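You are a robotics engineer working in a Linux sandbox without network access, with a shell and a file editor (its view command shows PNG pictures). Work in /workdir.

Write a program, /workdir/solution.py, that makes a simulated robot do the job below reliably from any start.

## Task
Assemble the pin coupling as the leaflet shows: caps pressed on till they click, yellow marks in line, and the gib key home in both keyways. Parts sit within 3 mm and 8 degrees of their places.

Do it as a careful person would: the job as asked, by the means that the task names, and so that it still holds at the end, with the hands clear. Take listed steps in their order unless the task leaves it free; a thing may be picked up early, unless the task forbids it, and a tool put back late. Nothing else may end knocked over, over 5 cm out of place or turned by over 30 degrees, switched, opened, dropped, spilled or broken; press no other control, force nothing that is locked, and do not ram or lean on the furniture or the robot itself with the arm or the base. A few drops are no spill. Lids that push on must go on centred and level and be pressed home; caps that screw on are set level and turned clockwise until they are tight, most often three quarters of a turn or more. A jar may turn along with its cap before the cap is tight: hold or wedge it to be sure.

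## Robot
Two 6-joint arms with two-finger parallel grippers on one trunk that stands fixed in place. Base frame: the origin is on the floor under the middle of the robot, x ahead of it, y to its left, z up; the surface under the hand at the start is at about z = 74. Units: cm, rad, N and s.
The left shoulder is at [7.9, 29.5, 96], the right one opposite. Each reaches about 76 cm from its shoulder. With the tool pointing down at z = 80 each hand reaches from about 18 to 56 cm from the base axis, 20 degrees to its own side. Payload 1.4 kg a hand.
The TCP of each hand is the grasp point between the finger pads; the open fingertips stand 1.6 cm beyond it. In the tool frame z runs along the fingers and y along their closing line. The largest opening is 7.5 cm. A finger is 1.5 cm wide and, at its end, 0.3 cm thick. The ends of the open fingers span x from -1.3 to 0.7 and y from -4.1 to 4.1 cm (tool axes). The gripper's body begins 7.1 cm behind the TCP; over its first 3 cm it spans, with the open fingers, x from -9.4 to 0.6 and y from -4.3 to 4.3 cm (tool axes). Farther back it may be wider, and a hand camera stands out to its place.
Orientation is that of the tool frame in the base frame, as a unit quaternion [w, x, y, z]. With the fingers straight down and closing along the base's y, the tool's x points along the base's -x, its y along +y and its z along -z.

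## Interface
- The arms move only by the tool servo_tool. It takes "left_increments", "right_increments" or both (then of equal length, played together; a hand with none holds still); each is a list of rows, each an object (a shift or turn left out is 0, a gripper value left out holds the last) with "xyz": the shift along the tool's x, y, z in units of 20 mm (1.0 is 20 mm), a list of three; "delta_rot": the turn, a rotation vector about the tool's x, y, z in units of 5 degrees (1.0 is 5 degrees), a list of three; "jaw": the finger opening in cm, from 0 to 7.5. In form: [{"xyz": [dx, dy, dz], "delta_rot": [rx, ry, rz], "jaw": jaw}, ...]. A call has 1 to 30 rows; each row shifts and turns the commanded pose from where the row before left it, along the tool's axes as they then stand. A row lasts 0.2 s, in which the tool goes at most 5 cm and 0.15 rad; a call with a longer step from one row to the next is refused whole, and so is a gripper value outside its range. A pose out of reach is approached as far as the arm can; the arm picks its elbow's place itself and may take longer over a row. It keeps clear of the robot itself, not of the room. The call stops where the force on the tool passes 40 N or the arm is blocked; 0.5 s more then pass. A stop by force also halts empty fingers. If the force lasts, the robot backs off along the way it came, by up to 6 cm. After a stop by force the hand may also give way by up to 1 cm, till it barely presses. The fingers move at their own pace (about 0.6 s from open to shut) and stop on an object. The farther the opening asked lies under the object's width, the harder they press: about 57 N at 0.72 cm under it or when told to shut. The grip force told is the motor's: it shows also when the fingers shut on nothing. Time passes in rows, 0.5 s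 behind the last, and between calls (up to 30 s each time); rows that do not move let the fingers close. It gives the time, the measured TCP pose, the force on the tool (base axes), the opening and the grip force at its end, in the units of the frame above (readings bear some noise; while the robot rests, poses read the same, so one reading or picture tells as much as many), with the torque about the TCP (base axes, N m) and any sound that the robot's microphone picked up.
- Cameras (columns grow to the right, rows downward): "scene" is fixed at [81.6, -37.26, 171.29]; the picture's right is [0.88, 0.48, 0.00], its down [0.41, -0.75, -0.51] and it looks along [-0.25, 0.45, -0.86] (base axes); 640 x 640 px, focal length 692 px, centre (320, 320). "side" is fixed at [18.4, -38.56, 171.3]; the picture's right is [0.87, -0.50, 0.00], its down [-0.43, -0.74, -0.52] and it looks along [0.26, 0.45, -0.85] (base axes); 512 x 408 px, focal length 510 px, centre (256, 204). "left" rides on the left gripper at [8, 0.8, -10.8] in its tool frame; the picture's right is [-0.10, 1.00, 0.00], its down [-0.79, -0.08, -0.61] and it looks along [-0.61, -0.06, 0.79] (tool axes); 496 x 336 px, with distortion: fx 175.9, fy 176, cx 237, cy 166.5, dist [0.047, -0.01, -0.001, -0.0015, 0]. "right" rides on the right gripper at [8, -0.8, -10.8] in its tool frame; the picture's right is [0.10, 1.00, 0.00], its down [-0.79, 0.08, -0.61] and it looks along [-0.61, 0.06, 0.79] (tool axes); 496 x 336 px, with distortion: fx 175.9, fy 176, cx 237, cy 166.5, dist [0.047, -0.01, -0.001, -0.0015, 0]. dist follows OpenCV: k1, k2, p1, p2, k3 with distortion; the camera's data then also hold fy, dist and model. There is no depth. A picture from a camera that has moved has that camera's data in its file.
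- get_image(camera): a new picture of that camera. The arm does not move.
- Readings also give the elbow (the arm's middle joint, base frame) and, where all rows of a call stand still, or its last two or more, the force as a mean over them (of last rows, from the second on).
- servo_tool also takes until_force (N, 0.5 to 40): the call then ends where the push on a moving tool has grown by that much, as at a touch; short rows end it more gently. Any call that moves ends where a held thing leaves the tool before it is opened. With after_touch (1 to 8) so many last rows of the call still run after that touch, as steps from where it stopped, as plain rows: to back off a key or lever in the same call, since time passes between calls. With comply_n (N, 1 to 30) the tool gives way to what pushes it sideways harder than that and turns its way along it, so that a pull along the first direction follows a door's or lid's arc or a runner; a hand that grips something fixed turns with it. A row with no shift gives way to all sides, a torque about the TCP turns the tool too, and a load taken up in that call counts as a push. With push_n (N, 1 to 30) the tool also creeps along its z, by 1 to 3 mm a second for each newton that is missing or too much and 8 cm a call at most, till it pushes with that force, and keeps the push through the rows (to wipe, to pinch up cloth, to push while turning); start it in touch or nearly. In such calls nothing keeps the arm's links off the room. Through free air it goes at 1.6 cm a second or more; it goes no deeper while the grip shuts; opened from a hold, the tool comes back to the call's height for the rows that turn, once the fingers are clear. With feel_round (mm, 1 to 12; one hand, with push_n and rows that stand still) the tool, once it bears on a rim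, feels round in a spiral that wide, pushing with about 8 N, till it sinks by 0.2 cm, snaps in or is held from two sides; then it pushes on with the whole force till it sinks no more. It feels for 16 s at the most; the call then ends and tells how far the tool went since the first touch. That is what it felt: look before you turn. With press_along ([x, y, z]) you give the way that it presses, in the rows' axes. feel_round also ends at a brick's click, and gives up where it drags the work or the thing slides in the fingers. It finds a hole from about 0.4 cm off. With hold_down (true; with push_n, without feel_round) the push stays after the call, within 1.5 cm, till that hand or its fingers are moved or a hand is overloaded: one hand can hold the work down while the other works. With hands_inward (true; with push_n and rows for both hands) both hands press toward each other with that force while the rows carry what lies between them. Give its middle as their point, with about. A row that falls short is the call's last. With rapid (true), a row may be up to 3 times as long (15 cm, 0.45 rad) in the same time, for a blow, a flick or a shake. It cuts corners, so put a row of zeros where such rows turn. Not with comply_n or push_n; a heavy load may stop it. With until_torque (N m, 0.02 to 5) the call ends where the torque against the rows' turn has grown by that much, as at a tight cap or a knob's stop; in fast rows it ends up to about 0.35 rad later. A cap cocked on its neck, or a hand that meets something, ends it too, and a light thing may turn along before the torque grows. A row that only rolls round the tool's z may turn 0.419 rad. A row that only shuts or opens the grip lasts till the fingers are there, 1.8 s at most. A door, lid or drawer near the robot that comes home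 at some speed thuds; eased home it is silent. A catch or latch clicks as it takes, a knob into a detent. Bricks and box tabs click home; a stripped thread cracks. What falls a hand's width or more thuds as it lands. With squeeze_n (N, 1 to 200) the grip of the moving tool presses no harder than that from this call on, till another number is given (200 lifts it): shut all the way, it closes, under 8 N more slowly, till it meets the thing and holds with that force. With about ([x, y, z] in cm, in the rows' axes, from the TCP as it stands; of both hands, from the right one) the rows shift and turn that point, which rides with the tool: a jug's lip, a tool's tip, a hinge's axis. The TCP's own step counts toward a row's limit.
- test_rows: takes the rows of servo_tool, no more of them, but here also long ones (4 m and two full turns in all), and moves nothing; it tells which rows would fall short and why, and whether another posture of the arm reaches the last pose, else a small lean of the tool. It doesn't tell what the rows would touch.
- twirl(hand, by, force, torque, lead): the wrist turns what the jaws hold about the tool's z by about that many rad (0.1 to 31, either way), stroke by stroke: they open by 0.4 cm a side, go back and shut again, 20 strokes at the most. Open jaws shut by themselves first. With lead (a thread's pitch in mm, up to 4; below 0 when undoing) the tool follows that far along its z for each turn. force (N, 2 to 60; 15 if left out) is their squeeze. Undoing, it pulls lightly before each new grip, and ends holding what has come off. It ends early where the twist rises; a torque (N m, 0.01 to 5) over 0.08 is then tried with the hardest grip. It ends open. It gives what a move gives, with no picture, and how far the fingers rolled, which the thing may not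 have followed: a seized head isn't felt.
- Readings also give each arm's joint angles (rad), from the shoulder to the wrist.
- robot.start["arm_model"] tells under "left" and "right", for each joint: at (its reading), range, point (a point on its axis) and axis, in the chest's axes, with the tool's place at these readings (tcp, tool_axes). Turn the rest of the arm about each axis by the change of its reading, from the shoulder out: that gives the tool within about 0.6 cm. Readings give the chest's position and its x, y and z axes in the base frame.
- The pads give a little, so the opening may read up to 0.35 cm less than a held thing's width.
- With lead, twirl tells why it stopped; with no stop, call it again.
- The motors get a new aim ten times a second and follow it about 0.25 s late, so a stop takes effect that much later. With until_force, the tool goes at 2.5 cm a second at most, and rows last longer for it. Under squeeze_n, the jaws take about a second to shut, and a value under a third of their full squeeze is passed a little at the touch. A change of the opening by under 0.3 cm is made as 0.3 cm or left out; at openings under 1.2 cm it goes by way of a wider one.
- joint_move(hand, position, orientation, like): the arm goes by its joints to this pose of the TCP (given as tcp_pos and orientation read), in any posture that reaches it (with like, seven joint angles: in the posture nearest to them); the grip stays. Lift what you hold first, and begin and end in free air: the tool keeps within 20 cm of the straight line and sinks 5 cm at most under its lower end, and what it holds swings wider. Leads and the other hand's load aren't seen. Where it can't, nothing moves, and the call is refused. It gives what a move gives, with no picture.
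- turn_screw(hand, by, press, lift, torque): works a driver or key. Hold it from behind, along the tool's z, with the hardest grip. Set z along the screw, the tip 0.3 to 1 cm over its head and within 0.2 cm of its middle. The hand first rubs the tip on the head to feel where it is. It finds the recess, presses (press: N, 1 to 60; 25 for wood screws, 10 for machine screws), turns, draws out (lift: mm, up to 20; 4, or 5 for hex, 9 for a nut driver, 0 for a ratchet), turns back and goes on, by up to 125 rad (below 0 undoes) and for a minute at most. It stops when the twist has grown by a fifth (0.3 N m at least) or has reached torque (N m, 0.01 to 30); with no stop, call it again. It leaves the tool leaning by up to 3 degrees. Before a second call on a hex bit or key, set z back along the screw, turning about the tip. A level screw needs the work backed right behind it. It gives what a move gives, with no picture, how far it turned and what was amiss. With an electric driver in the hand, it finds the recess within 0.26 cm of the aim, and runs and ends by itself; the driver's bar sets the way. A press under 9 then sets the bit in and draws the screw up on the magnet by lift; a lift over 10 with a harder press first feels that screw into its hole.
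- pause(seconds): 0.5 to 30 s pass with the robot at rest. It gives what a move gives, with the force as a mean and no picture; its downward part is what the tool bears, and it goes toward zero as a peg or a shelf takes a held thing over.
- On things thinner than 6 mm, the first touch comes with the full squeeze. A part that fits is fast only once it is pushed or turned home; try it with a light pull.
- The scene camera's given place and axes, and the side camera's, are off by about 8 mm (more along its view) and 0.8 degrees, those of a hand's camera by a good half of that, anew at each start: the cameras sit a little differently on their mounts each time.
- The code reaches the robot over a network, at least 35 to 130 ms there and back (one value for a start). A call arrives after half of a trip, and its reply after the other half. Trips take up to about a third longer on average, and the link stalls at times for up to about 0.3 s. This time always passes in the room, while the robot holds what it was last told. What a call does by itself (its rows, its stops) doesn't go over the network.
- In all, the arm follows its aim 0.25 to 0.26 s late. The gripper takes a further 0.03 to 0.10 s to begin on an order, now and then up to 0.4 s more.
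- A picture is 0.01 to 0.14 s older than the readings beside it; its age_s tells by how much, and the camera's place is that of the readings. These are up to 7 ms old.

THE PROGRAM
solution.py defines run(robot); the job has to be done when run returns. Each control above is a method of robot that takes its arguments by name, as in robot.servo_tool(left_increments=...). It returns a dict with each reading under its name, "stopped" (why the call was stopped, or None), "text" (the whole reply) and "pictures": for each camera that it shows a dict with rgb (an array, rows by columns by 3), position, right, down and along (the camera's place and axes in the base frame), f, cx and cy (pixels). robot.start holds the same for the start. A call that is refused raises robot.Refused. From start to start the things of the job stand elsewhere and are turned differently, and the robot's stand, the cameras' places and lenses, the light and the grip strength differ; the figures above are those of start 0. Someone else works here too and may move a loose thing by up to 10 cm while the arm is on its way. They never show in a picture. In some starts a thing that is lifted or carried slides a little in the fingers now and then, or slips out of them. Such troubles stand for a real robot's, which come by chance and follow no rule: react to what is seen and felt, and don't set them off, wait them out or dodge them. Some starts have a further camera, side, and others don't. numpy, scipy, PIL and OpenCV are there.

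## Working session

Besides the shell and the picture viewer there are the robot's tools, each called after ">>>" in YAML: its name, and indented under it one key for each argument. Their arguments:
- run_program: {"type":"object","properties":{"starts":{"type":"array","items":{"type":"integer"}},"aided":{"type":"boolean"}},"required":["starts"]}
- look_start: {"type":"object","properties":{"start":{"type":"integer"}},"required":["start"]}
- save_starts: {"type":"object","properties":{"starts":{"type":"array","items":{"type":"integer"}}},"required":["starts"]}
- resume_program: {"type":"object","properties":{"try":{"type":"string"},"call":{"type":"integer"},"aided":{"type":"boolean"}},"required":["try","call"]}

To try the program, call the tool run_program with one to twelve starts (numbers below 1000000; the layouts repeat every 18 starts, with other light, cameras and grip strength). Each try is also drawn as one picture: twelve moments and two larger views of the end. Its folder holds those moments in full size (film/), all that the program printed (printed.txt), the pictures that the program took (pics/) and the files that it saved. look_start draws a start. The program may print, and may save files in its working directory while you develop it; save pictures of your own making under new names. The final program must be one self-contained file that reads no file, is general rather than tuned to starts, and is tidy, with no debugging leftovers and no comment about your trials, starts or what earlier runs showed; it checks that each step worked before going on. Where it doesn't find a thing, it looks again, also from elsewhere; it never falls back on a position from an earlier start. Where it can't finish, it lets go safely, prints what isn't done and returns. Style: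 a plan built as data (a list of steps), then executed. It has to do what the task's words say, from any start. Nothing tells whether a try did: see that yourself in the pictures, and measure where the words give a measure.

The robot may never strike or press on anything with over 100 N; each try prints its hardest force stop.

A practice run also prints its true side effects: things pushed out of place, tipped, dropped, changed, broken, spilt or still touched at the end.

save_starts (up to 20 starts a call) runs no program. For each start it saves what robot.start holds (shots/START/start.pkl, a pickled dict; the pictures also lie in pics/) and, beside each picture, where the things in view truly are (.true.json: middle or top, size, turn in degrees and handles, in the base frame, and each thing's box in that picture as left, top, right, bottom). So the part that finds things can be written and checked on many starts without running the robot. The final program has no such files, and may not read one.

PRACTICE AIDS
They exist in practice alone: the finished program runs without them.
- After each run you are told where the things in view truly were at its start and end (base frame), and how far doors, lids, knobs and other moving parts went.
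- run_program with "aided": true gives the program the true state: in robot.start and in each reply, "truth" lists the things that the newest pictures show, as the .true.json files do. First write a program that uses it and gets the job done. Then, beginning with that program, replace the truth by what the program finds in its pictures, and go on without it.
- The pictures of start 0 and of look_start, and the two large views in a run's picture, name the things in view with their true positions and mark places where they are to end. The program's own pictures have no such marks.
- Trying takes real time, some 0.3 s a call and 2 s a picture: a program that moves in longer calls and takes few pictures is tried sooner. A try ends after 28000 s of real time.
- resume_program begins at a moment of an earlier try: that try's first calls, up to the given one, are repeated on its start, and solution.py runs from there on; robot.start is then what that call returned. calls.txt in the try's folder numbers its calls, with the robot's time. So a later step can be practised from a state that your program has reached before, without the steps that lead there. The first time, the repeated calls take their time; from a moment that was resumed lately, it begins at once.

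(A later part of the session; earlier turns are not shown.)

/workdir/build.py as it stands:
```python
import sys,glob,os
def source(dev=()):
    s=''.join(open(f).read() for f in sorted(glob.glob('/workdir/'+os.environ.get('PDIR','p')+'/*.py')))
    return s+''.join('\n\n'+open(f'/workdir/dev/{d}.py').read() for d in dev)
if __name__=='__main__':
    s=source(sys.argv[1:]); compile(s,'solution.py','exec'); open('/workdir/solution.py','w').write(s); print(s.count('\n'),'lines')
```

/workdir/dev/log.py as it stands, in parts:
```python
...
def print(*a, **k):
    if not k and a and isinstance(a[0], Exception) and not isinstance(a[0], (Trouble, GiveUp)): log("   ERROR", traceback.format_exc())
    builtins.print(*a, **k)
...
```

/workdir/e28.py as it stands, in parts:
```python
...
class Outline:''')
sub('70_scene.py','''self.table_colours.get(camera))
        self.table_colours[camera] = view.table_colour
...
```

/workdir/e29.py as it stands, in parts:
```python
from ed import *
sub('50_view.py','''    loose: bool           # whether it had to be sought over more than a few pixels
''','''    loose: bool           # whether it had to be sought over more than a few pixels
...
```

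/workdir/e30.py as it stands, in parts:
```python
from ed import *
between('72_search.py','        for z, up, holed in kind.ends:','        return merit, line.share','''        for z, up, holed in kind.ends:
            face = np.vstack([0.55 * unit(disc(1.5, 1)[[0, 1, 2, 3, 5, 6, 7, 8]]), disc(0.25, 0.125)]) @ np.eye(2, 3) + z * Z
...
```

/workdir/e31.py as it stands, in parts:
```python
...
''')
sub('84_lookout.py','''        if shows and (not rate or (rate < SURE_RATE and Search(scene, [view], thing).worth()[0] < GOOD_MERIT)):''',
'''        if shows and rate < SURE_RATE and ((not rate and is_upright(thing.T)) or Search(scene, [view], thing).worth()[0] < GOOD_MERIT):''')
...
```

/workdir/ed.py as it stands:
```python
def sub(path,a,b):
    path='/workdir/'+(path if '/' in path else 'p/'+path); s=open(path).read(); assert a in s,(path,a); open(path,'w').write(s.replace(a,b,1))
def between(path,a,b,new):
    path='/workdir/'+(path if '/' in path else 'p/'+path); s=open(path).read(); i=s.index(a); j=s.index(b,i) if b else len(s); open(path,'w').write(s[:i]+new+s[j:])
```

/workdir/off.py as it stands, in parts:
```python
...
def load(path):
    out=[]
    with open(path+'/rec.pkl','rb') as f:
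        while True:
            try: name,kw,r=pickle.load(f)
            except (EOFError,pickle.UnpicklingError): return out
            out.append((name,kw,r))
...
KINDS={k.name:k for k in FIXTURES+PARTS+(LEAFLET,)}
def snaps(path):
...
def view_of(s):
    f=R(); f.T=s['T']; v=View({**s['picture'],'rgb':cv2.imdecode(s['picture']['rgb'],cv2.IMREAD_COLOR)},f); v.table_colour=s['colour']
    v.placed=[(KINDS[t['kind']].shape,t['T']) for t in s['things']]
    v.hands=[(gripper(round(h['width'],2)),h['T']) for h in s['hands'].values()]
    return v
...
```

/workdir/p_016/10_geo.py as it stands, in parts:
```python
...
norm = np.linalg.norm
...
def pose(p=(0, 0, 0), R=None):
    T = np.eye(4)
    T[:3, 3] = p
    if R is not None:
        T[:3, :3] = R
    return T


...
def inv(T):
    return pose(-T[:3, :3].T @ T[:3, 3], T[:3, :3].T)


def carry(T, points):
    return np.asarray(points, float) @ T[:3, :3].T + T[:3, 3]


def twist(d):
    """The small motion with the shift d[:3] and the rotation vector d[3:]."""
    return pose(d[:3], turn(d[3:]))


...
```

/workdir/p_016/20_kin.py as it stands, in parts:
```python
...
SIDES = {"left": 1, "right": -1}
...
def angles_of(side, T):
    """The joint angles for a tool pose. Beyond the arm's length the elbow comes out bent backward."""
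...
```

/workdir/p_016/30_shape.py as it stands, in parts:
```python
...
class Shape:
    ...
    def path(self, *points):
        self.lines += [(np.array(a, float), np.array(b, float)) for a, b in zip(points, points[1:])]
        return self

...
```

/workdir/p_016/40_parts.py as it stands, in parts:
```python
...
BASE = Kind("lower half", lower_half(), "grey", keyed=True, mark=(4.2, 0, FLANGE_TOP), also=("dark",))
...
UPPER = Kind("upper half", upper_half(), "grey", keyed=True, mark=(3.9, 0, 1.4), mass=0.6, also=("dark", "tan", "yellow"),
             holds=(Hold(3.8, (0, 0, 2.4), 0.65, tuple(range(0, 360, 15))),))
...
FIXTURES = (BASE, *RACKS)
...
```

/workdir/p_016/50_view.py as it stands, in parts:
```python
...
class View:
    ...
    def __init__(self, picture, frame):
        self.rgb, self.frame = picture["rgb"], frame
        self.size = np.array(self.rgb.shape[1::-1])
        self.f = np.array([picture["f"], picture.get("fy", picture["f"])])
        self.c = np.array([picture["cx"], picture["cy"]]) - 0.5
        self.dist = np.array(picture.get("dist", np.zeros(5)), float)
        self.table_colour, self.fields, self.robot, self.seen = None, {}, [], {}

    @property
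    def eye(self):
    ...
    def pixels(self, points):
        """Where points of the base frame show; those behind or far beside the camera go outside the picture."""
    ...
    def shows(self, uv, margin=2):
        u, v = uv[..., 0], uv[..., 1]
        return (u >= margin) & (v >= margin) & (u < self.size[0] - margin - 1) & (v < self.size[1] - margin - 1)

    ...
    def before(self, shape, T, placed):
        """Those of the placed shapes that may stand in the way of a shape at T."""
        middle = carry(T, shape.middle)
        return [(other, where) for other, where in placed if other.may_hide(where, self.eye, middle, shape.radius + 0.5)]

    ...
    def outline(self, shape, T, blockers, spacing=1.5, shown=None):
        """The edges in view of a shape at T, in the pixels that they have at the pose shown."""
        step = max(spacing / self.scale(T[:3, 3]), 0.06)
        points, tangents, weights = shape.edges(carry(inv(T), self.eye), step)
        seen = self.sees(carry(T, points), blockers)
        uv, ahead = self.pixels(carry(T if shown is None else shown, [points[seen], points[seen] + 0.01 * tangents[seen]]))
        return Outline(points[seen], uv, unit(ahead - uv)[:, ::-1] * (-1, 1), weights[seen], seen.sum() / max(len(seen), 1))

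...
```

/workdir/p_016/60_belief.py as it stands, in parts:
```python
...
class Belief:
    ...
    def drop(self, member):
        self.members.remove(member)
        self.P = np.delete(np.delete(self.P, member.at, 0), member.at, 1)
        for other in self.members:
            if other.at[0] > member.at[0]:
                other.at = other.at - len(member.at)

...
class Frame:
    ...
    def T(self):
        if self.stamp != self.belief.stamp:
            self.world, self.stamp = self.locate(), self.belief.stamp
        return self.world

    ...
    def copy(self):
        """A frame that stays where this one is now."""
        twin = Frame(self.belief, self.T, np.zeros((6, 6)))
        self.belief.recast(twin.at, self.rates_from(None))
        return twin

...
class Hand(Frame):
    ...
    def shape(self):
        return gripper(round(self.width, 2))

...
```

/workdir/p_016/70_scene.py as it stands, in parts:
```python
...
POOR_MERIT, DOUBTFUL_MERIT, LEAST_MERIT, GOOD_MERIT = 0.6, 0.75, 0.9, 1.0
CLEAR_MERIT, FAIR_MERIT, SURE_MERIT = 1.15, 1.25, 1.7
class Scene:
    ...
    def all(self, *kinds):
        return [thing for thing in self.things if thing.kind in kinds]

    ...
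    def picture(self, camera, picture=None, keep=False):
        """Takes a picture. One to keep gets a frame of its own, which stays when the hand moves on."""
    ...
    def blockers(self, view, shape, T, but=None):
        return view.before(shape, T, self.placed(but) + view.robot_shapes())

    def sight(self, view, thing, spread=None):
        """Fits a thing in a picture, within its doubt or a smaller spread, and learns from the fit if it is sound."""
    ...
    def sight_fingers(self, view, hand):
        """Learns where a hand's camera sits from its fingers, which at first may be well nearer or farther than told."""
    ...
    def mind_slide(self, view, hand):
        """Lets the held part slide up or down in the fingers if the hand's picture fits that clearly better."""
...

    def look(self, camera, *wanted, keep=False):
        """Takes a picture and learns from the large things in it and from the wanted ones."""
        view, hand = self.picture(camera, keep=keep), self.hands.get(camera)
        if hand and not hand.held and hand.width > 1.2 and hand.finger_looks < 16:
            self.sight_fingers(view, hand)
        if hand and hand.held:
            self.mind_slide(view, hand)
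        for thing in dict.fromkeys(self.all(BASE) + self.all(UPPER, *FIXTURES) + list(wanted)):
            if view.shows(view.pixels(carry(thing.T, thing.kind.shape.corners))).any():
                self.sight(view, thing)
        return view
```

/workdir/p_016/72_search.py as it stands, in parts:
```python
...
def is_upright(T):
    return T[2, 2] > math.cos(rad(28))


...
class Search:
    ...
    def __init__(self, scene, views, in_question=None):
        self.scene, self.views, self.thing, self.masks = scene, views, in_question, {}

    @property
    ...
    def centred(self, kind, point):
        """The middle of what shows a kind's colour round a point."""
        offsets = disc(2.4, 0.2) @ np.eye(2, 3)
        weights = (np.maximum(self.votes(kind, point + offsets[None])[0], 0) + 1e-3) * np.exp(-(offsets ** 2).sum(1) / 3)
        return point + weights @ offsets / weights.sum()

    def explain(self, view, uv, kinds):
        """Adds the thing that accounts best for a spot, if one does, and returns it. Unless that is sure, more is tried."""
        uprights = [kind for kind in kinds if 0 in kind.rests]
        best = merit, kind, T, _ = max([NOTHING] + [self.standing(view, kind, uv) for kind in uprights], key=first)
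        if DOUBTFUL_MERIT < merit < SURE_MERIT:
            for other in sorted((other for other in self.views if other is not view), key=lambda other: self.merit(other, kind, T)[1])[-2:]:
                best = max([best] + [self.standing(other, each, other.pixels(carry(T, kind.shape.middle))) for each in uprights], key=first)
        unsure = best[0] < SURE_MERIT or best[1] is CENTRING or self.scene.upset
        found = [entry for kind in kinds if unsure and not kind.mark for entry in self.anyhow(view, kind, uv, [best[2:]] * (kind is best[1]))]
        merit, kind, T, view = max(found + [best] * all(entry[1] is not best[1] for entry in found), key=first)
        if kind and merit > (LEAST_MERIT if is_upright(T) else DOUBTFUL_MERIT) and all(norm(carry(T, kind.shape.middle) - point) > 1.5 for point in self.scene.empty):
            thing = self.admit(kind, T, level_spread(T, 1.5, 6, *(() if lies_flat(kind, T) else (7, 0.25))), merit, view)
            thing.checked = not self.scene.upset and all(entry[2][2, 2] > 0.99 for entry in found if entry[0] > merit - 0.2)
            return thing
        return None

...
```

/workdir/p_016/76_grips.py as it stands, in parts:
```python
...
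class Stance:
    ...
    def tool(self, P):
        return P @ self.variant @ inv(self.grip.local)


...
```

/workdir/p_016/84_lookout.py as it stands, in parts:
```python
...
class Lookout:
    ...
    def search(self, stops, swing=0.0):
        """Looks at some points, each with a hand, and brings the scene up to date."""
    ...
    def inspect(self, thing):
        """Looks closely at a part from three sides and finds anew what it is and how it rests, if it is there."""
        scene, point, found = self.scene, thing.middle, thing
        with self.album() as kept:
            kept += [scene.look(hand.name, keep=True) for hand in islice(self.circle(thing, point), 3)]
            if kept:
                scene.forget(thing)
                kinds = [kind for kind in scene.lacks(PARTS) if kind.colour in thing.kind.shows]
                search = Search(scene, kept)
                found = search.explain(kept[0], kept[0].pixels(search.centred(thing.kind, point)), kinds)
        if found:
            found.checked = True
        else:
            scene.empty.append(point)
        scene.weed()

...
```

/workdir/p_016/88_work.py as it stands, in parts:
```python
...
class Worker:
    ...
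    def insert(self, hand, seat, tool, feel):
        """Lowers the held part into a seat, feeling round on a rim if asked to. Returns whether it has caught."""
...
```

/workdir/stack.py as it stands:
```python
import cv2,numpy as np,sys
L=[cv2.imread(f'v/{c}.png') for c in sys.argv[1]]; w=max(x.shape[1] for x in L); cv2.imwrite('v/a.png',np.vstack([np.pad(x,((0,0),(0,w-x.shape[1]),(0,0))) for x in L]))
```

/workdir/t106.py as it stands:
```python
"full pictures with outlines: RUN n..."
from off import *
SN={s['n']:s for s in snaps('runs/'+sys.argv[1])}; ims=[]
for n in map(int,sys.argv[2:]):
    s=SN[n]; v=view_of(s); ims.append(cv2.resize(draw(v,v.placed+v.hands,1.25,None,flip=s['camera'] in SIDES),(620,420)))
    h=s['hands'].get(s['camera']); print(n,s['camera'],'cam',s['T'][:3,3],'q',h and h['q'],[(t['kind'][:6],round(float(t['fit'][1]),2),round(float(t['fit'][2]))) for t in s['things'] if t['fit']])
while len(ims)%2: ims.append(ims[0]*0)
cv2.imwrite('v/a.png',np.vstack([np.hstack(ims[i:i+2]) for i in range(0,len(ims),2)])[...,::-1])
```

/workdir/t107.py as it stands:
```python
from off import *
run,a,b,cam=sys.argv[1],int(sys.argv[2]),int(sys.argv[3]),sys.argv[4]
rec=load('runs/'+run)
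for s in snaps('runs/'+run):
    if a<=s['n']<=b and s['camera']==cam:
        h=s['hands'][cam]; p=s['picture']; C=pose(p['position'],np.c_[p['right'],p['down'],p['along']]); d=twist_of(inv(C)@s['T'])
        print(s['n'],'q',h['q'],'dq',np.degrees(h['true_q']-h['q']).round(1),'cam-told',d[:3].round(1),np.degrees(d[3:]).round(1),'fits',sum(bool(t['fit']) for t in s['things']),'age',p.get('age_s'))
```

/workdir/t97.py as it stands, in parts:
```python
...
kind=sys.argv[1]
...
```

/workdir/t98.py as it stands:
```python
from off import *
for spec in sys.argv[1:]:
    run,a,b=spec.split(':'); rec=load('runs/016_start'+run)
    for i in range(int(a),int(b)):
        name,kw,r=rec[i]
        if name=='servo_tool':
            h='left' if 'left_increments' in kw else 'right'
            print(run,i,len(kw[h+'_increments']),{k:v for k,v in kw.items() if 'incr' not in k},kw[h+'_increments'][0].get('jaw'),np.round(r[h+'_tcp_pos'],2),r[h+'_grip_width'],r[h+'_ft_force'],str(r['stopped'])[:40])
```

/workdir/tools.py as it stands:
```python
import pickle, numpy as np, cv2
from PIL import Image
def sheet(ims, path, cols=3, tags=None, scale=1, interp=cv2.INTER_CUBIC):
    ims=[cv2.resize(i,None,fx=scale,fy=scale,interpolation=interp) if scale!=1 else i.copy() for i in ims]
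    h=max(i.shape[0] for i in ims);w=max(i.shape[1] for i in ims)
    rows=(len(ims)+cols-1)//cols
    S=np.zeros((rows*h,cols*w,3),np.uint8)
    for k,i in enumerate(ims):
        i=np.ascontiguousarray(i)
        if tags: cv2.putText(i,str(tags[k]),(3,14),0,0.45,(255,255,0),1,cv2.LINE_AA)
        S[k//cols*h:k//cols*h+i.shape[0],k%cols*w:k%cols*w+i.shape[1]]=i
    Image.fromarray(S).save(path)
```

```bash
cd /workdir && cat > t108.py <<'E'
from off import *
from scipy.optimize import least_squares
SN={s['n']:s for s in snaps('runs/016_start111')}
ref=SN[56]
def th(kind,near=None):
    c=[t for t in ref['things'] if t['kind']==kind]
    return c if near is None else min(c,key=lambda t:norm(t['T'][:2,3]-near))
for t in ref['things']: print(t['kind'],t['T'][:3,3].round(1),end='; ')
print()
for t in SN[50]['things'][:6]: print(t['kind'],t['T'][:3,3].round(1),end='; ')
print()
def raw(x,y): return np.array([496-x/1.25,336-y/1.25])-0.5
sh=th('shaft')[0]['T']; up=th('upper half')[0]['T']; ba=th('lower half')[0]['T']
cen=np.array([66.5,1.5,75.3])
cap=min(th('cap'),key=lambda t:norm(t['T'][:2,3]-(48,2)))['T']
key=th('gib key')[0]['T']
pts={52:[(cen,(315,262)),(carry(cap,(0,0,.6)),(532,351)),(carry(sh,(0,0,6.2)),(150,245)),(carry(sh,(0,0,0)),(160,310)),(carry(up,(0,0,3.4)),(500,203)),(carry(key,(0,0,1.4)),(311,355))],
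     50:[(cen,(348,350)),(carry(cap,(0,0,.6)),(582,372)),(carry(up,(0,0,3.4)),(430,238)),(carry(ba,(0,0,5.2)),(530,262))]}
for n,L in pts.items():
    s=SN[n]; v=view_of(s); T0=s['T'].copy()
    def res(x):
        v.frame.T=T0@twist(x); return np.r_[np.concatenate([v.pixels(np.array(p))-raw(*u) for p,u in L]),x*(.1,.1,.1,1,1,1)]
    r=least_squares(res,np.zeros(6)); T=T0@twist(r.x)
    h=s['hands']['left']; tool=T@inv(inv(h['T'])@T0)
    print(n,'res',r.fun[:-6].round(0),'tw',r.x[:3],np.degrees(r.x[3:]),'tool',tool[:3,3],h['T'][:3,3],'dq',np.degrees(angles_of(1,tool)-h['true_q']))
E
python3 -W ignore t108.py; python3 -W ignore - <<'E'
import sys; sys.path.insert(0,'/workdir')
from off import *
rec=load('runs/016_start111')
for i in (49,51,53): print(rec[i][2]['text'][-700:]); print('--')
E
```

```text
lower half [ 51.1 -11.5  73.9]; upper half [ 60.6 -29.4  73.9]; leaflet [ 72.6 -14.9  74.2]; pin rack [38.3 15.7 74. ]; washer rack [49.4 19.8 74. ]; key rack [56.8 14.7 74. ]; washer [49.6 22.2 76. ]; washer [49.9 27.  76. ]; washer [49.3 17.4 76. ]; washer [49.  12.6 76. ]; gib key [56.4  8.3 74.5]; cap [ 46.4 -34.2  74. ]; cap [50.2 -2.3 74. ]; buffer [ 54.4 -43.7  74. ]; pin [68.6 20.1 74. ]; cap [ 38.5 -36.3  74. ]; buffer [ 48.8 -23.2  74. ]; buffer [ 34.1 -25.7  74. ]; cap [32.1 -6.8 74. ]; buffer [ 33.  -39.4  74. ]; pin [43.8 11.2 74. ]; pin [ 39.1 -22.5  74. ]; pin [34.8  0.5 74. ]; shaft [69.7 14.9 74. ]; 
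lower half [ 51.1 -11.5  73.9]; upper half [ 60.6 -29.4  73.9]; leaflet [ 72.6 -14.9  74.2]; pin rack [38.3 15.7 74. ]; washer rack [49.4 19.8 74. ]; key rack [56.8 14.7 74. ]; 
52 res [-0.  1.  0. -0.  2.  1. -3. -2.  0. -1.  0.  1.] tw [-0.43 -2.28 -1.74] [ 2.79 -0.75 -0.8 ] tool [58.16  5.06 82.56] [60.25  4.12 85.16] dq [ 0.16 -1.5   7.49 -3.03 -0.67 -0.14]
50 res [-1.  2. -2. -1. -2.  1.  5. -0.] tw [0.12 3.26 0.03] [-5.73  3.43  5.93] tool [63.12  6.8  88.91] [62.14  7.39 84.38] dq [ -0.58 -10.17  12.99 -12.38   1.63   1.91]
268, 0.464, 0.824, -0.187]
left_ft_force: [-1.7, 0.0, -0.6]
left_ft_torque: [0.03, 0.01, 0.03]
left_grip_width: 7.5
left_finger_force: 0.0
left_joint angles: [0.284, 1.265, 0.0, 0.45, 0.942, 1.094, -0.623]
left_elbow: [32.09, 22.4, 103.9]
right_tcp_pos: [33.11, -32.36, 98.69]
right_orientation: [0.084, 0.049, 0.995, 0.0]
right_ft_force: [0.4, -0.1, 0.0]
right_ft_torque: [0.0, -0.01, 0.05]
right_grip_width: 7.42
right_finger_force: 0.2
right_joint angles: [-0.091, 0.012, 0.0, 1.77, 1.19, 1.566, 0.009]
right_elbow: [8.3, -30.2, 122.39]
left joints allow a turn about the tool's z of: [1.396, 0.0]
chest position: [-0.02, 0.01, 96.0]
chest axes: [[1.0, 0.0, 0.0], [0.0, 1.0, 0.0], [0.0, 0.0, 1.0]]
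--
0.252, 0.909, -0.093]
left_ft_force: [-3.8, 1.4, -1.6]
left_ft_torque: [0.0, -0.03, -0.02]
left_grip_width: 7.5
left_finger_force: 0.1
left_joint angles: [0.414, 0.96, 0.0, 1.063, 0.447, 1.482, -0.094]
left_elbow: [27.59, 20.51, 111.2]
right_tcp_pos: [33.1, -32.36, 98.69]
right_orientation: [0.084, 0.049, 0.995, 0.0]
right_ft_force: [0.6, 0.1, -0.7]
right_ft_torque: [0.03, -0.03, 0.01]
right_grip_width: 7.42
right_finger_force: 0.0
right_joint angles: [-0.091, 0.012, 0.0, 1.772, 1.19, 1.566, 0.009]
right_elbow: [8.3, -30.2, 122.39]
left joints allow a turn about the tool's z of: [1.92, -2.094]
chest position: [-0.02, 0.01, 96.0]
chest axes: [[1.0, 0.0, 0.0], [0.0, 1.0, 0.0], [0.0, 0.0, 1.0]]
--
0.353, 0.907, -0.09]
left_ft_force: [2.1, -1.3, -0.1]
left_ft_torque: [-0.08, 0.01, -0.01]
left_grip_width: 7.5
left_finger_force: 0.0
left_joint angles: [0.745, 0.679, 0.0, 1.236, 0.761, 1.559, 0.007]
left_elbow: [19.72, 17.42, 116.48]
right_tcp_pos: [33.1, -32.36, 98.69]
right_orientation: [0.084, 0.049, 0.995, 0.0]
right_ft_force: [0.6, 0.5, 0.8]
right_ft_torque: [0.01, 0.0, 0.05]
right_grip_width: 7.42
right_finger_force: 0.0
right_joint angles: [-0.091, 0.012, 0.0, 1.772, 1.192, 1.566, 0.009]
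right_elbow: [8.3, -30.2, 122.39]
left joints allow a turn about the tool's z of: [2.094, -2.094]
chest position: [-0.02, 0.01, 96.0]
chest axes: [[1.0, 0.0, 0.0], [0.0, 1.0, 0.0], [0.0, 0.0, 1.0]]
--
```

```bash
cd /workdir && ls runs | cut -c1-3 | uniq -c | tr '\n' ' '; cat > t109.py <<'E'
"pictures in which the lower half should show well but did not fit"
from off import *
import glob,os
for run in sorted(glob.glob('runs/'+sys.argv[1]+'*')):
    if not os.path.exists(run+'/meta.pkl') and not os.path.exists(run+'/snap.pkl'): continue
    out=[];tot=0
    for s in snaps(run):
        if s['camera'] not in SIDES: continue
        big=[t for t in s['things'] if t['kind'] in('lower half','upper half','pin rack','washer rack','key rack')]
        if not big: continue
        tot+=1
        if any(t['fit'] for t in s['things']): continue
        v=view_of(s); sh=[]
        for t in big:
            k=KINDS[t['kind']]; l=v.outline(k.shape,t['T'],v.before(k.shape,t['T'],[x for x in v.placed+v.hands if x[1] is not t['T']]),3); sh.append(l.share)
        if max(sh)>0.4: out.append((s['n'],s['camera'][0],np.round(s['hands'][s['camera']]['q'][1:4],2).tolist()))
    print(run,tot,out[:6],flush=True)
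E
timeout 570 python3 -W ignore t109.py 016 | cut -c1-250
```

```text
      1 002       1 003       1 004       4 005       1 006       9 007       6 008       3 009      12 010      12 011      12 012      12 013      12 014      12 015      12 016 runs/016_start108 484 []
runs/016_start109 426 []
runs/016_start110 414 []
runs/016_start111 581 [(50, 'l', [1.14, 0.68, 0.84]), (52, 'l', [0.9, 1.14, 0.42]), (1208, 'l', [0.97, 0.72, 1.15])]
runs/016_start112 423 []
runs/016_start113 451 []
runs/016_start114 469 []
runs/016_start115 414 []
runs/016_start116 403 []
runs/016_start118 446 []
runs/016_start120 429 []
runs/016_start123 434 [(779, 'l', [0.73, 1.19, 0.7])]
```

```bash
cd /workdir && (timeout 560 python3 -W ignore t109.py 015 | cut -c1-200 & timeout 560 python3 -W ignore t109.py 014 | cut -c1-200 > v/t109_014.txt; wait; cat v/t109_014.txt)
```

```text
runs/015_start100 566 []
runs/015_start103 464 []
runs/015_start105 541 []
runs/015_start90 453 []
runs/015_start91 338 []
runs/015_start92 538 [(115, 'r', [1.49, 0.36, 1.37])]
runs/015_start93 563 []
runs/015_start94 455 []
runs/015_start95 426 []
runs/015_start96 598 []
runs/015_start98 413 []
runs/015_start99 534 []
runs/014_start73 401 []
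runs/014_start74 398 []
runs/014_start76 439 []
runs/014_start77 367 []
runs/014_start78 459 []
runs/014_start79 399 []
runs/014_start81 441 []
runs/014_start83 410 []
runs/014_start84 456 []
runs/014_start85 581 []
runs/014_start88 366 []
runs/014_start89 432 []
```

```bash
cd /workdir && python3 -W ignore t106.py 016_start111 1206 1208; cp v/a.png v/b.png; python3 -W ignore t106.py 016_start123 777 779; python3 stack.py ba; python3 -W ignore t98.py 111:1203:1210 123:775:781
```

```text
1206 left cam [34.65  3.78 96.13] q [-0.76  0.63  1.3   0.75 -0.    0.02] [('lower ', 0.72, 1), ('upper ', 0.28, 1), ('key ra', 0.88, 1), ('cap', 0.82, 1)]
1208 left cam [44.74 13.27 96.59] q [-0.41  0.97  0.72  1.15 -0.01  0.03] []
777 right cam [ 22.7  -32.68 108.4 ] q [-0.1  -0.    1.77  1.12  0.01 -0.05] [('upper ', 0.73, 0), ('lower ', 0.82, 2), ('washer', 0.83, 1), ('key ra', 0.63, 4)]
779 left cam [46.67 22.23 94.54] q [-0.2   0.73  1.19  0.7   0.03 -0.02] []
111 1205 14 {} 7.5 [43.27 -4.13 90.25] 7.5 [-3.9, 3.0, -0.7] None
111 1207 7 {} 7.5 [54.79  8.88 89.18] 7.5 [4.4, -2.7, 0.3] None
111 1209 8 {} 7.5 [53.02 27.78 89.24] 7.5 [1.2, -0.1, -1.4] None
123 775 6 {} None [68.76 18.59 81.39] 0.0 [-2.4, 0.5, -0.4] stopped in row 6 (left hand): the held t
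123 778 6 {} 7.5 [58.5  19.74 88.95] 7.44 [-0.7, 0.7, -1.9] None
123 780 11 {} None [32.56 33.04 99.02] 7.44 [2.6, -0.2, 1.5] None
```

View /workdir/v/a.png

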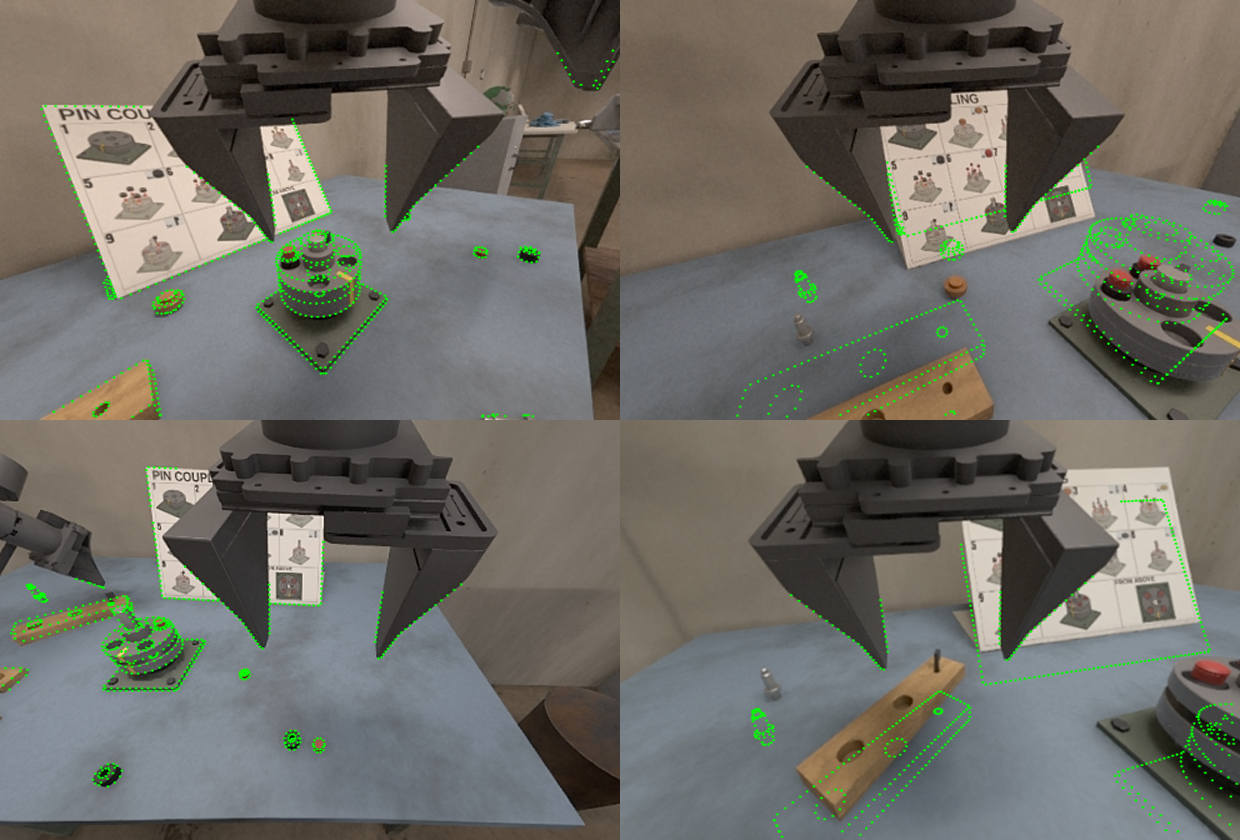

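```bash
cd /workdir && python3 -W ignore t107.py 016_start111 28 48 right;  python3 -W ignore t98.py 111:29:37; python3 -W ignore t106.py 016_start111 33 35 37 39 41 47 | cut -c1-200
```

```text
31 q [ 0.53  1.32  0.68  0.27 -0.2  -0.17] dq [-0.4  0.4  0.3 -0.  -0.3  0.5] cam-told [-1.1 -0.4 -1. ] [ 0.8 -0.2 -0.7] fits 2 age 0.039
33 q [ 0.52  1.32  0.71  0.23 -0.19 -0.16] dq [-0.3  0.5  0.4 -0.1 -0.4  0.5] cam-told [-1.1 -0.5 -1. ] [ 0.8 -0.1 -0.7] fits 2 age 0.043
35 q [ 0.53  1.33  0.7   0.22 -0.19 -0.16] dq [-0.7  0.5  0.4 -0.2 -0.4  0.5] cam-told [-1.3 -0.6 -1. ] [ 0.8 -0.5 -0.7] fits 2 age 0.037
37 q [ 0.53  1.33  0.71  0.22 -0.2  -0.17] dq [-0.6  0.6  0.4 -0.3 -0.5  0.5] cam-told [-1.3 -0.5 -1. ] [ 0.8 -0.5 -0.8] fits 2 age 0.035
39 q [ 0.53  1.35  0.68  0.23 -0.2  -0.17] dq [-0.4  0.5  0.4 -0.3 -0.5  0.4] cam-told [-1.  -0.5 -1. ] [ 0.7 -0.4 -0.8] fits 2 age 0.017
41 q [ 0.53  1.34  0.68  0.23 -0.2  -0.16] dq [-0.3  0.5  0.4 -0.3 -0.5  0.4] cam-told [-1.  -0.5 -1.1] [ 0.7 -0.2 -0.7] fits 2 age 0.025
47 q [0.49 1.02 0.92 0.48 0.03 0.02] dq [-0.3  0.5  0.4 -0.4 -0.5  0.4] cam-told [-0.9 -0.4 -1. ] [ 0.5 -0.2 -0.5] fits 2 age 0.037
111 30 18 {} 4.0 [66.03  2.61 78.96] 4.0 [0.3, -0.4, 0.7] None
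111 32 1 {} 3.4 [66.27  1.8  78.02] 3.39 [1.2, 1.3, 0.3] None
111 34 2 {'until_force': 14.0} None [66.22  2.26 77.46] 3.39 [4.9, 2.9, -0.9] None
111 36 1 {'until_force': 14.0} None [65.94  2.55 77.29] 3.39 [3.3, 1.1, -0.6] None
33 right cam [52.93 -3.89 78.25] q [ 0.52  1.32  0.71  0.23 -0.19 -0.16] [('key ra', 0.94, 2), ('centri', 0.57, 1)]
35 right cam [53.04 -3.74 77.51] q [ 0.53  1.33  0.7   0.22 -0.19 -0.16] [('key ra', 0.94, 5), ('centri', 0.53, 1)]
37 right cam [52.78 -3.46 77.4 ] q [ 0.53  1.33  0.71  0.22 -0.2  -0.17] [('key ra', 0.86, 1), ('centri', 0.51, 1)]
39 right cam [53.07 -3.27 77.62] q [ 0.53  1.35  0.68  0.23 -0.2  -0.17] [('key ra', 0.92, 1), ('centri', 0.53, 1)]
41 right cam [53.07 -3.38 77.62] q [ 0.53  1.34  0.68  0.23 -0.2  -0.16] [('key ra', 0.91, 1), ('centri', 0.51, 1)]
47 right cam [49.36 -8.74 87.6 ] q [0.49 1.02 0.92 0.48 0.03 0.02] [('washer', 0.95, 2), ('key ra', 0.91, 1)]
```

View /workdir/v/a.png

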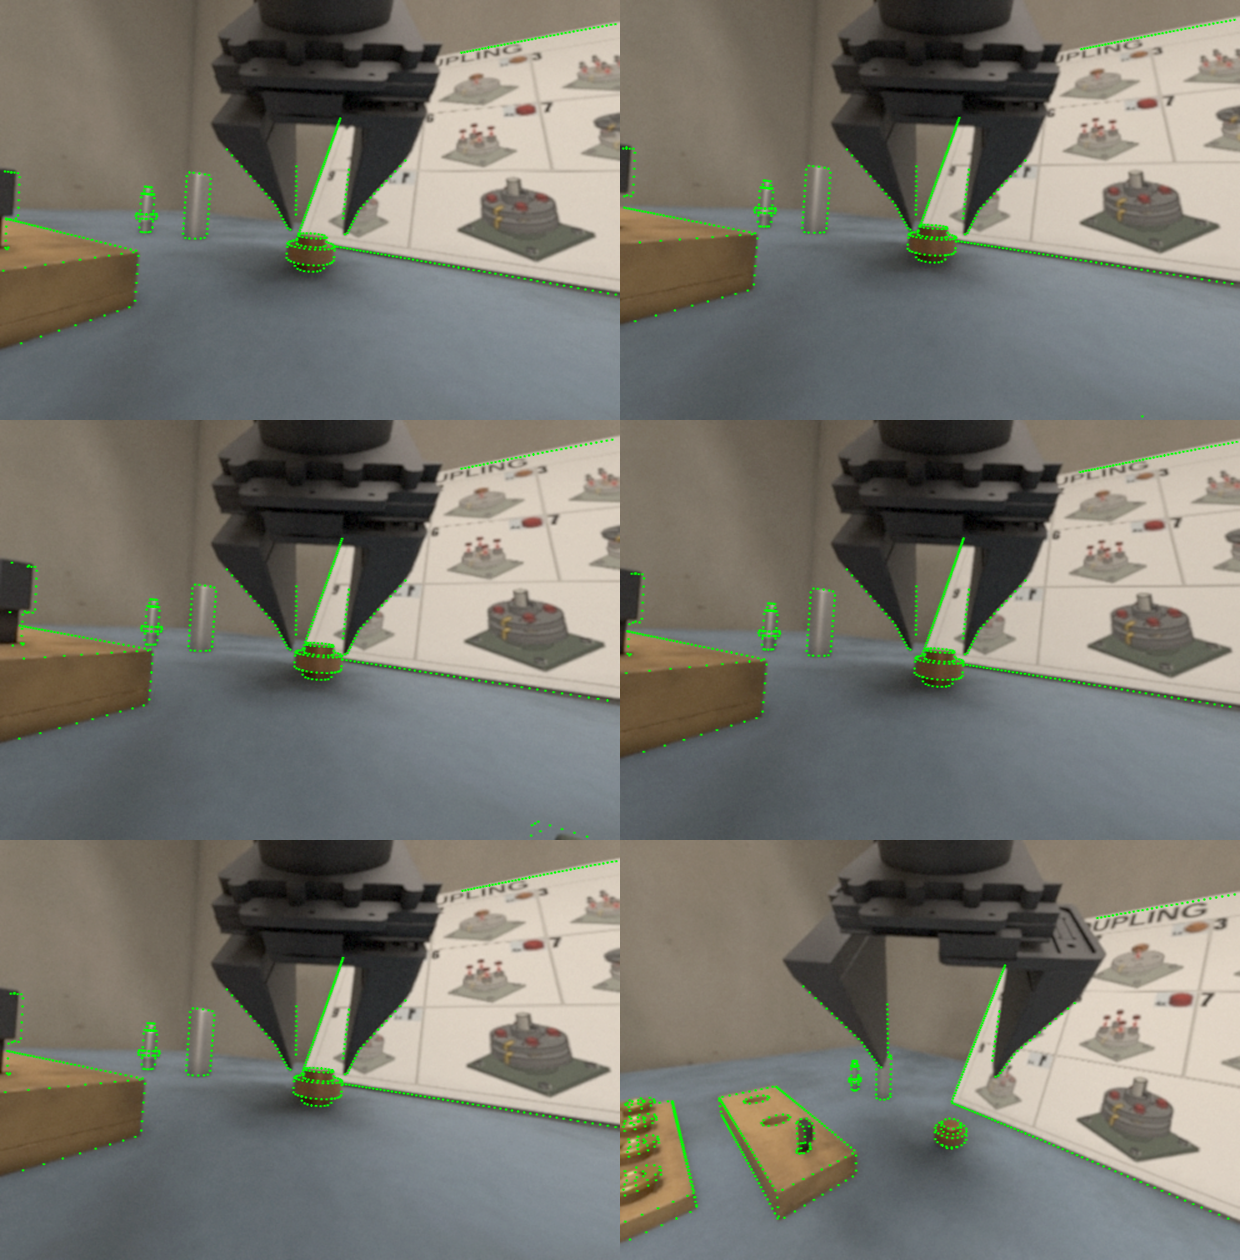

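```bash
cd /workdir && python3 -W ignore - <<'E'
from off import *
rec=load('runs/016_start111'); SN={s['n']:s for s in snaps('runs/016_start111')}
def told(r):
    w,x,y,z=r['right_orientation']; return pose(r['right_tcp_pos'],Rotation.from_quat([x,y,z,w]).as_matrix())
T=told(rec[30][2])
for i in (32,34,36,38,40,42):
    name,kw,r=rec[i]; C=T.copy()
    for row in kw['right_increments']: C=C@twist(np.r_[np.array(row['xyz'])*2,np.radians(row['delta_rot'])*5])
    N=told(r); s=SN.get(i+1)
    print(i,'cmd',(C-T)[:3,3],'went',(N-T)[:3,3],'dq cmd',np.degrees(angles_of(-1,C)-angles_of(-1,T)),'went',np.degrees(angles_of(-1,N)-angles_of(-1,T)), 'true',s and s['hands']['right']['T'][:3,3], s and [t['T'][:3,3] for t in s['things'] if t['kind'].startswith('cent')]); T=N
E
```

```text
32 cmd [ 0.24 -0.68 -0.64] went [ 0.24 -0.81 -0.94] dq cmd [-0.73 -0.08  1.63 -1.61  0.74  0.7 ] went [-0.78  0.12  1.85 -1.88  0.43  0.29] true [66.05  0.95 77.88] [array([66.8 ,  1.49, 73.89])]
34 cmd [-0.12  0.56 -0.45] went [-0.05  0.46 -0.56] dq cmd [ 0.57  1.47 -1.96  0.55 -0.63 -0.6 ] went [ 0.41  1.02 -0.53 -0.87 -0.27 -0.08] true [66.18  1.04 77.24] [array([66.86,  1.52, 73.87])]
36 cmd [-0.2   0.35 -0.13] went [-0.28  0.29 -0.17] dq cmd [ 0.38  0.54 -0.98  0.76 -0.21 -0.18] went [ 0.35  0.04  0.14  0.12 -0.11 -0.1 ] true [65.9   1.38 77.08] [array([66.89,  1.53, 73.87])]
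38 cmd [ 0.32 -0.25  0.02] went [ 0.42 -0.09  0.25] dq cmd [-0.4   0.8  -1.7   0.88  0.5   0.48] went [-0.24  0.9  -2.15  0.82 -0.01  0.08] true [66.2   1.56 77.43] [array([66.9 ,  1.53, 73.87])]
40 cmd [ 0.14 -0.06  0.25] went [ 0.04 -0.12  0.05] dq cmd [-0.12 -0.77  1.43 -1.35  0.09  0.08] went [-0.12 -0.21  0.32 -0.13  0.09  0.08] true [66.18  1.46 77.4 ] [array([66.92,  1.53, 73.87])]
42 cmd [-0.01 -0.09 -0.21] went [-0.21 -0.2  -0.55] dq cmd [-0.07 -0.06  0.6  -0.56  0.05  0.05] went [-0.04 -0.23  1.46 -0.77 -0.07 -0.02] true None None
```

```bash
cd /workdir && cat > e32.py <<'E'
from ed import *
sub('50_view.py','''        self.table_colour, self.fields, self.robot, self.seen = None, {}, [], {}
''','''        self.table_colour, self.fields, self.robot, self.seen = None, {}, [], {}
        self.amiss = False     # whether nothing in it, not even the lower half, is where it should be
''')
between('70_scene.py','''    def look(self, camera''',None,'''    def learn(self, view, hand, wanted):
        if hand and not hand.held and hand.width > 1.2 and hand.finger_looks < 16:
            self.sight_fingers(view, hand)
        if hand and hand.held:
            self.mind_slide(view, hand)
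        for thing in dict.fromkeys(self.all(BASE) + self.all(UPPER, *FIXTURES) + list(wanted)):
            if view.shows(view.pixels(carry(thing.T, thing.kind.shape.corners))).any():
                self.sight(view, thing)
        view.amiss = not view.seen and any(view.outline(BASE.shape, base.T, self.blockers(view, BASE.shape, base.T, base), 3.0).share > 0.25
                                           for base in self.all(BASE))

    def look(self, camera, *wanted, keep=False, again=True):
        """Takes a picture and learns from the large things in it and from the wanted ones."""
        view = self.picture(camera, keep=keep)
        self.learn(view, self.hands.get(camera), wanted)
        if not (view.amiss and again):
            return view
        if keep:
            self.belief.drop(view.frame)
        self.robot.pause(seconds=2.0)
        return self.look(camera, *wanted, keep=keep, again=False)
''')
sub('72_search.py','''        self.scene, self.views, self.thing, self.masks = scene, views, in_question, {}
''','''        self.scene, self.thing, self.masks = scene, in_question, {}
        self.views = [view for view in views if not view.amiss] or views
''')
sub('72_search.py','''        if kind and merit > (LEAST_MERIT if is_upright(T) else DOUBTFUL_MERIT) and all(norm(carry(T, kind.shape.middle) - point) > 1.5 for point in self.scene.empty):
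''','''        denied = kind and any(norm(carry(T, kind.shape.middle) - point) < 1.5 for point in self.scene.empty)
        if kind and merit > (FAIR_MERIT if denied else LEAST_MERIT if is_upright(T) else DOUBTFUL_MERIT):
''')
sub('84_lookout.py','''                found = search.explain(kept[0], kept[0].pixels(search.centred(thing.kind, point)), kinds)
''','''                found = search.explain(search.views[0], search.views[0].pixels(search.centred(thing.kind, point)), kinds)
''')
E
python3 e32.py; cat dev/snap.py; cat dev/log.py | head -80; ls runs/016_start118 | head -50; python3 -W ignore t97.py "gib key" 118
```

```text
if "OFFLINE" not in globals():
    _look, _snaps = Scene.look, open("meta.pkl", "wb")
    def _hook(S, camera, *wanted, **k):
        before = {id(t): t.T.copy() for t in S.things}
        v = _look(S, camera, *wanted, **k)
        pickle.dump(dict(n=DEV["robot"].n, camera=camera, T=v.frame.T.copy(), colour=v.table_colour,
            things=[dict(kind=t.kind.name, T=t.T.copy(), before=before.get(id(t)), state=t.state, wanted=t in wanted, id=id(t), merit=t.merit, doubt=t.doubt(v.frame) if t in wanted or not t.kind.holds else None,
                         fit=(v.shown(v.seen[t]), v.seen[t].rate, v.seen[t].surprise) if t in v.seen else None) for t in S.things],
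            hands={n: dict(T=h.T.copy(), q=h.q.copy(), true_q=h.true_q.copy(), width=h.width, play=h.play.copy(), errors=h.errors.copy(), held=h.held and id(h.held), force=h.force) for n, h in S.hands.items()}), _snaps)
        _snaps.flush()
        return v
    Scene.look = _hook
LOG = open("log.txt", "a") if "OFFLINE" not in globals() else sys.stdout
DEV = {}
def log(*a):
    r = DEV["robot"]
    print(f"[{r.n} {r.clock:.0f}s]", *a, file=LOG, flush=True)
def _wrap(cls, name, before=None, after=None):
    f = getattr(cls, name)
    def g(self, *a, **k):
        if before: before(self, *a, **k)
        r = f(self, *a, **k)
        if after: after(self, r, *a, **k)
        return r
    setattr(cls, name, g)
def _sig(t, o): return np.sqrt(np.diag(t.doubt(o)))[:3] * 10
def _st(T): return f"tilt {deg(tilt_of(T)):.0f} head {deg(wrap(azimuth(T[:3, 1]) - math.pi / 2)):.0f}"
_wrap(Worker, "grasp", before=lambda s, t, st: log("PICK", t.kind.name, t.T[:3, 3], "lying" * (not is_upright(t.T)), st.hand.name, _st(st.tool(t.T)), "open", round(st.opening, 2), "cost", round(st.cost, 1)),
      after=lambda s, r, t, st: log(" picked w", st.hand.width, "grip err mm/deg", twist_of(inv(st.grip.local) @ t.local) * ([10] * 3 + [57.3] * 3)))
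_wrap(Worker, "put", before=lambda s, h, seat: log("PUT", h.held.kind.name, seat.T[:3, 3], seat.rims, seat.parent and seat.parent.kind.name))
_wrap(Worker, "judge", after=lambda s, r, se, t, p: log(" judge", round(r, 2), [round(float(Search(s.scene, [v], t).worth()[0]), 2) for v in se], "at", offset(t, p) * 10, "lean", round(deg(angle_between(t.T[:3, 2], Z)))))
_wrap(Worker, "insert", after=lambda s, r, h, *a, **k: log(" insert ->", r, k))
_wrap(Worker, "press_again", before=lambda s, t, seat: log("AGAIN", t.kind.name, offset(t, seat) * 10))
_wrap(Lookout, "confirm", after=lambda s, v, h, t, *a: log("  confirm", t.T[:3, 3], "rate/sur", t in v.seen and (round(float(v.seen[t].rate), 2), round(float(v.seen[t].surprise), 1)), "sig", _sig(t, h)))
_wrap(Lookout, "find_keyway", after=lambda s, r, t: log(" KEYWAY", round(deg(azimuth(t.T[:3, 1])), 1), "base", round(deg(azimuth(s.scene.all(BASE)[0].T[:3, 1])), 1)))
def _obs(s, views, h, seat, t):
    o = inv(seat.T) @ t.T
    log("  obs off", seat.T[:3, :3] @ o[:3, 3] * 10, "lean", round(deg(angle_between(o[:3, 2], Z)), 1), ("yaw %.1f" % deg(azimuth(o[:3, 0]))) * t.kind.keyed, "sig", _sig(t, seat.parent),
        " | ".join(" ".join(f"{x.kind.name[:3]}:{f.rate:.2f}/{f.surprise:.0f}" for x, f in v.seen.items() if x in (t, seat.parent) or x.kind is BASE) for v in views))
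_wrap(Worker, "observe", after=_obs)
def _call(s, _, h, rows, **k):
    r = DEV["robot"].last
    extra = [l for l in r["text"].split("\n") if not l.split(":")[0].strip() in r and l.strip() and "joints allow" not in l]
    new = {k: v for k, v in r.items() if k not in DEV["robot"].start and k != "stopped" and "allow" not in k and "mean" not in k and "so far" not in k}
    if r["stopped"] or extra or new or "push_n" in k: log("   STOP", k, str(r["stopped"])[:260].replace("the force on the tool changed by as much as was asked; the commanded pose now lies on the row's line, as far along as the tool got", "force"), "F", h.force - h.idle, [e[:200] for e in extra[:4] if e != r["stopped"]], new)
_wrap(Motion, "call", after=_call)
_wrap(Lookout, "watch", after=lambda s, r, h, T, *a: log("  watch from", s.motion.other(h).camera.T[:3, 3] - T[:3, 3], h.name, _st(T)))
def _things(s, r, *a, **k): log("SEARCHED", [(t.kind.name[:6], t.T[:2, 3].round().astype(int).tolist(), round(float(t.merit), 1)) for t in s.scene.things if t.state != "seated"])
_wrap(Lookout, "search", after=_things)
def _found(s, t, v, uv, kinds):
    if len(s.views) <= 3 and s.scene.all(LEAFLET) or t and not t.checked:
        log(" FOUND" if len(s.views) > 3 else " INSPECTED", t and (t.kind.name, t.middle, "axis", t.T[:3, 2], round(float(t.merit), 2), [round(float(v.seen[t].rate), 2) if t in v.seen else None for v in s.views[:3]]))
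_wrap(Search, "explain", after=_found)
_wrap(Scene, "forget", before=lambda s, t: log("   forget", t.kind.name, t.T[:3, 3]))
_wrap(Scene, "mind_slide", after=lambda s, r, v, h: r and log("   SLIP", h.held.kind.name, "own" * (v.frame is h.camera)))
import builtins
def print(*a, **k):
    if not k and a and isinstance(a[0], Exception) and not isinstance(a[0], (Trouble, GiveUp)): log("   ERROR", traceback.format_exc())
    builtins.print(*a, **k)
_init = Trouble.__init__
Trouble.__init__ = lambda s, *a: (_init(s, *a), log("   TROUBLE", *a))[0]
if "STEPS" in globals(): PLAN = PLAN[:STEPS]
_SHARED = {f"{k.name}{i}": x for k in FIXTURES + PARTS + (LEAFLET,) for i, x in enumerate((k, *k.holds))}
_SHARED.update({c.__name__: c for c in (Worker, Scene, Motion, Lookout, Belief, Frame, Thing, Hand, Seat)})
def save_state(worker, done, path):
    p = pickle.Pickler(open(path, "wb")); ids = {id(v): k for k, v in _SHARED.items()}; ids[id(DEV["robot"])] = "robot"
    p.persistent_id = lambda o: ids.get(id(o)); p.dump((worker, done))
def load_state(f):
    p = pickle.Unpickler(f); p.persistent_load = lambda k: DEV["robot"] if k == "robot" else _SHARED[k]
    return p.load()
_carry = carry_out
def carry_out(worker, step, done):
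    if step.name in done: return
    log("STEP", step.name)
    try:
        if "OFFLINE" not in globals(): save_state(worker, done, f"state_{DEV['robot'].n}_{step.name.replace(' ', '')}.pkl")
    except Exception as e: log("NOSTATE", repr(e))
    _carry(worker, step, done)
_run = run
def run(robot):
    DEV["robot"] = robot = Recorder(robot) if "OFFLINE" not in globals() else robot
    try:
        if "STATE" in globals():
            import base64, io, zlib
            worker, done = load_state(io.BytesIO(zlib.decompress(base64.b64decode(STATE))))
            try:
                for step in PLAN: carry_out(worker, step, done)
            finally: worker.stand_down()
        else: _run(robot)
    except Exception as e:
        if type(e).__name__ == "End": raise
        log(traceback.format_exc()); print("EXC", repr(e))
calls.txt
film
film.png
log.txt
meta.pkl
pics
printed.txt
rec.pkl
solution.py
state_103_pin1.pkl
state_166_pin2.pkl
state_230_washer1.pkl
state_264_washer2.pkl
state_29_centringpiece.pkl
state_316_buffer1.pkl
state_391_buffer2.pkl
state_448_cap1.pkl
state_591_cap2.pkl
state_698_upperhalf.pkl
state_767_shaft.pkl
state_860_gibkey.pkl
118 
  840 LAY az 0.57 840:pick(l t39 o3.1) putT STEP I(-0.63,1.35) FAILED
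```

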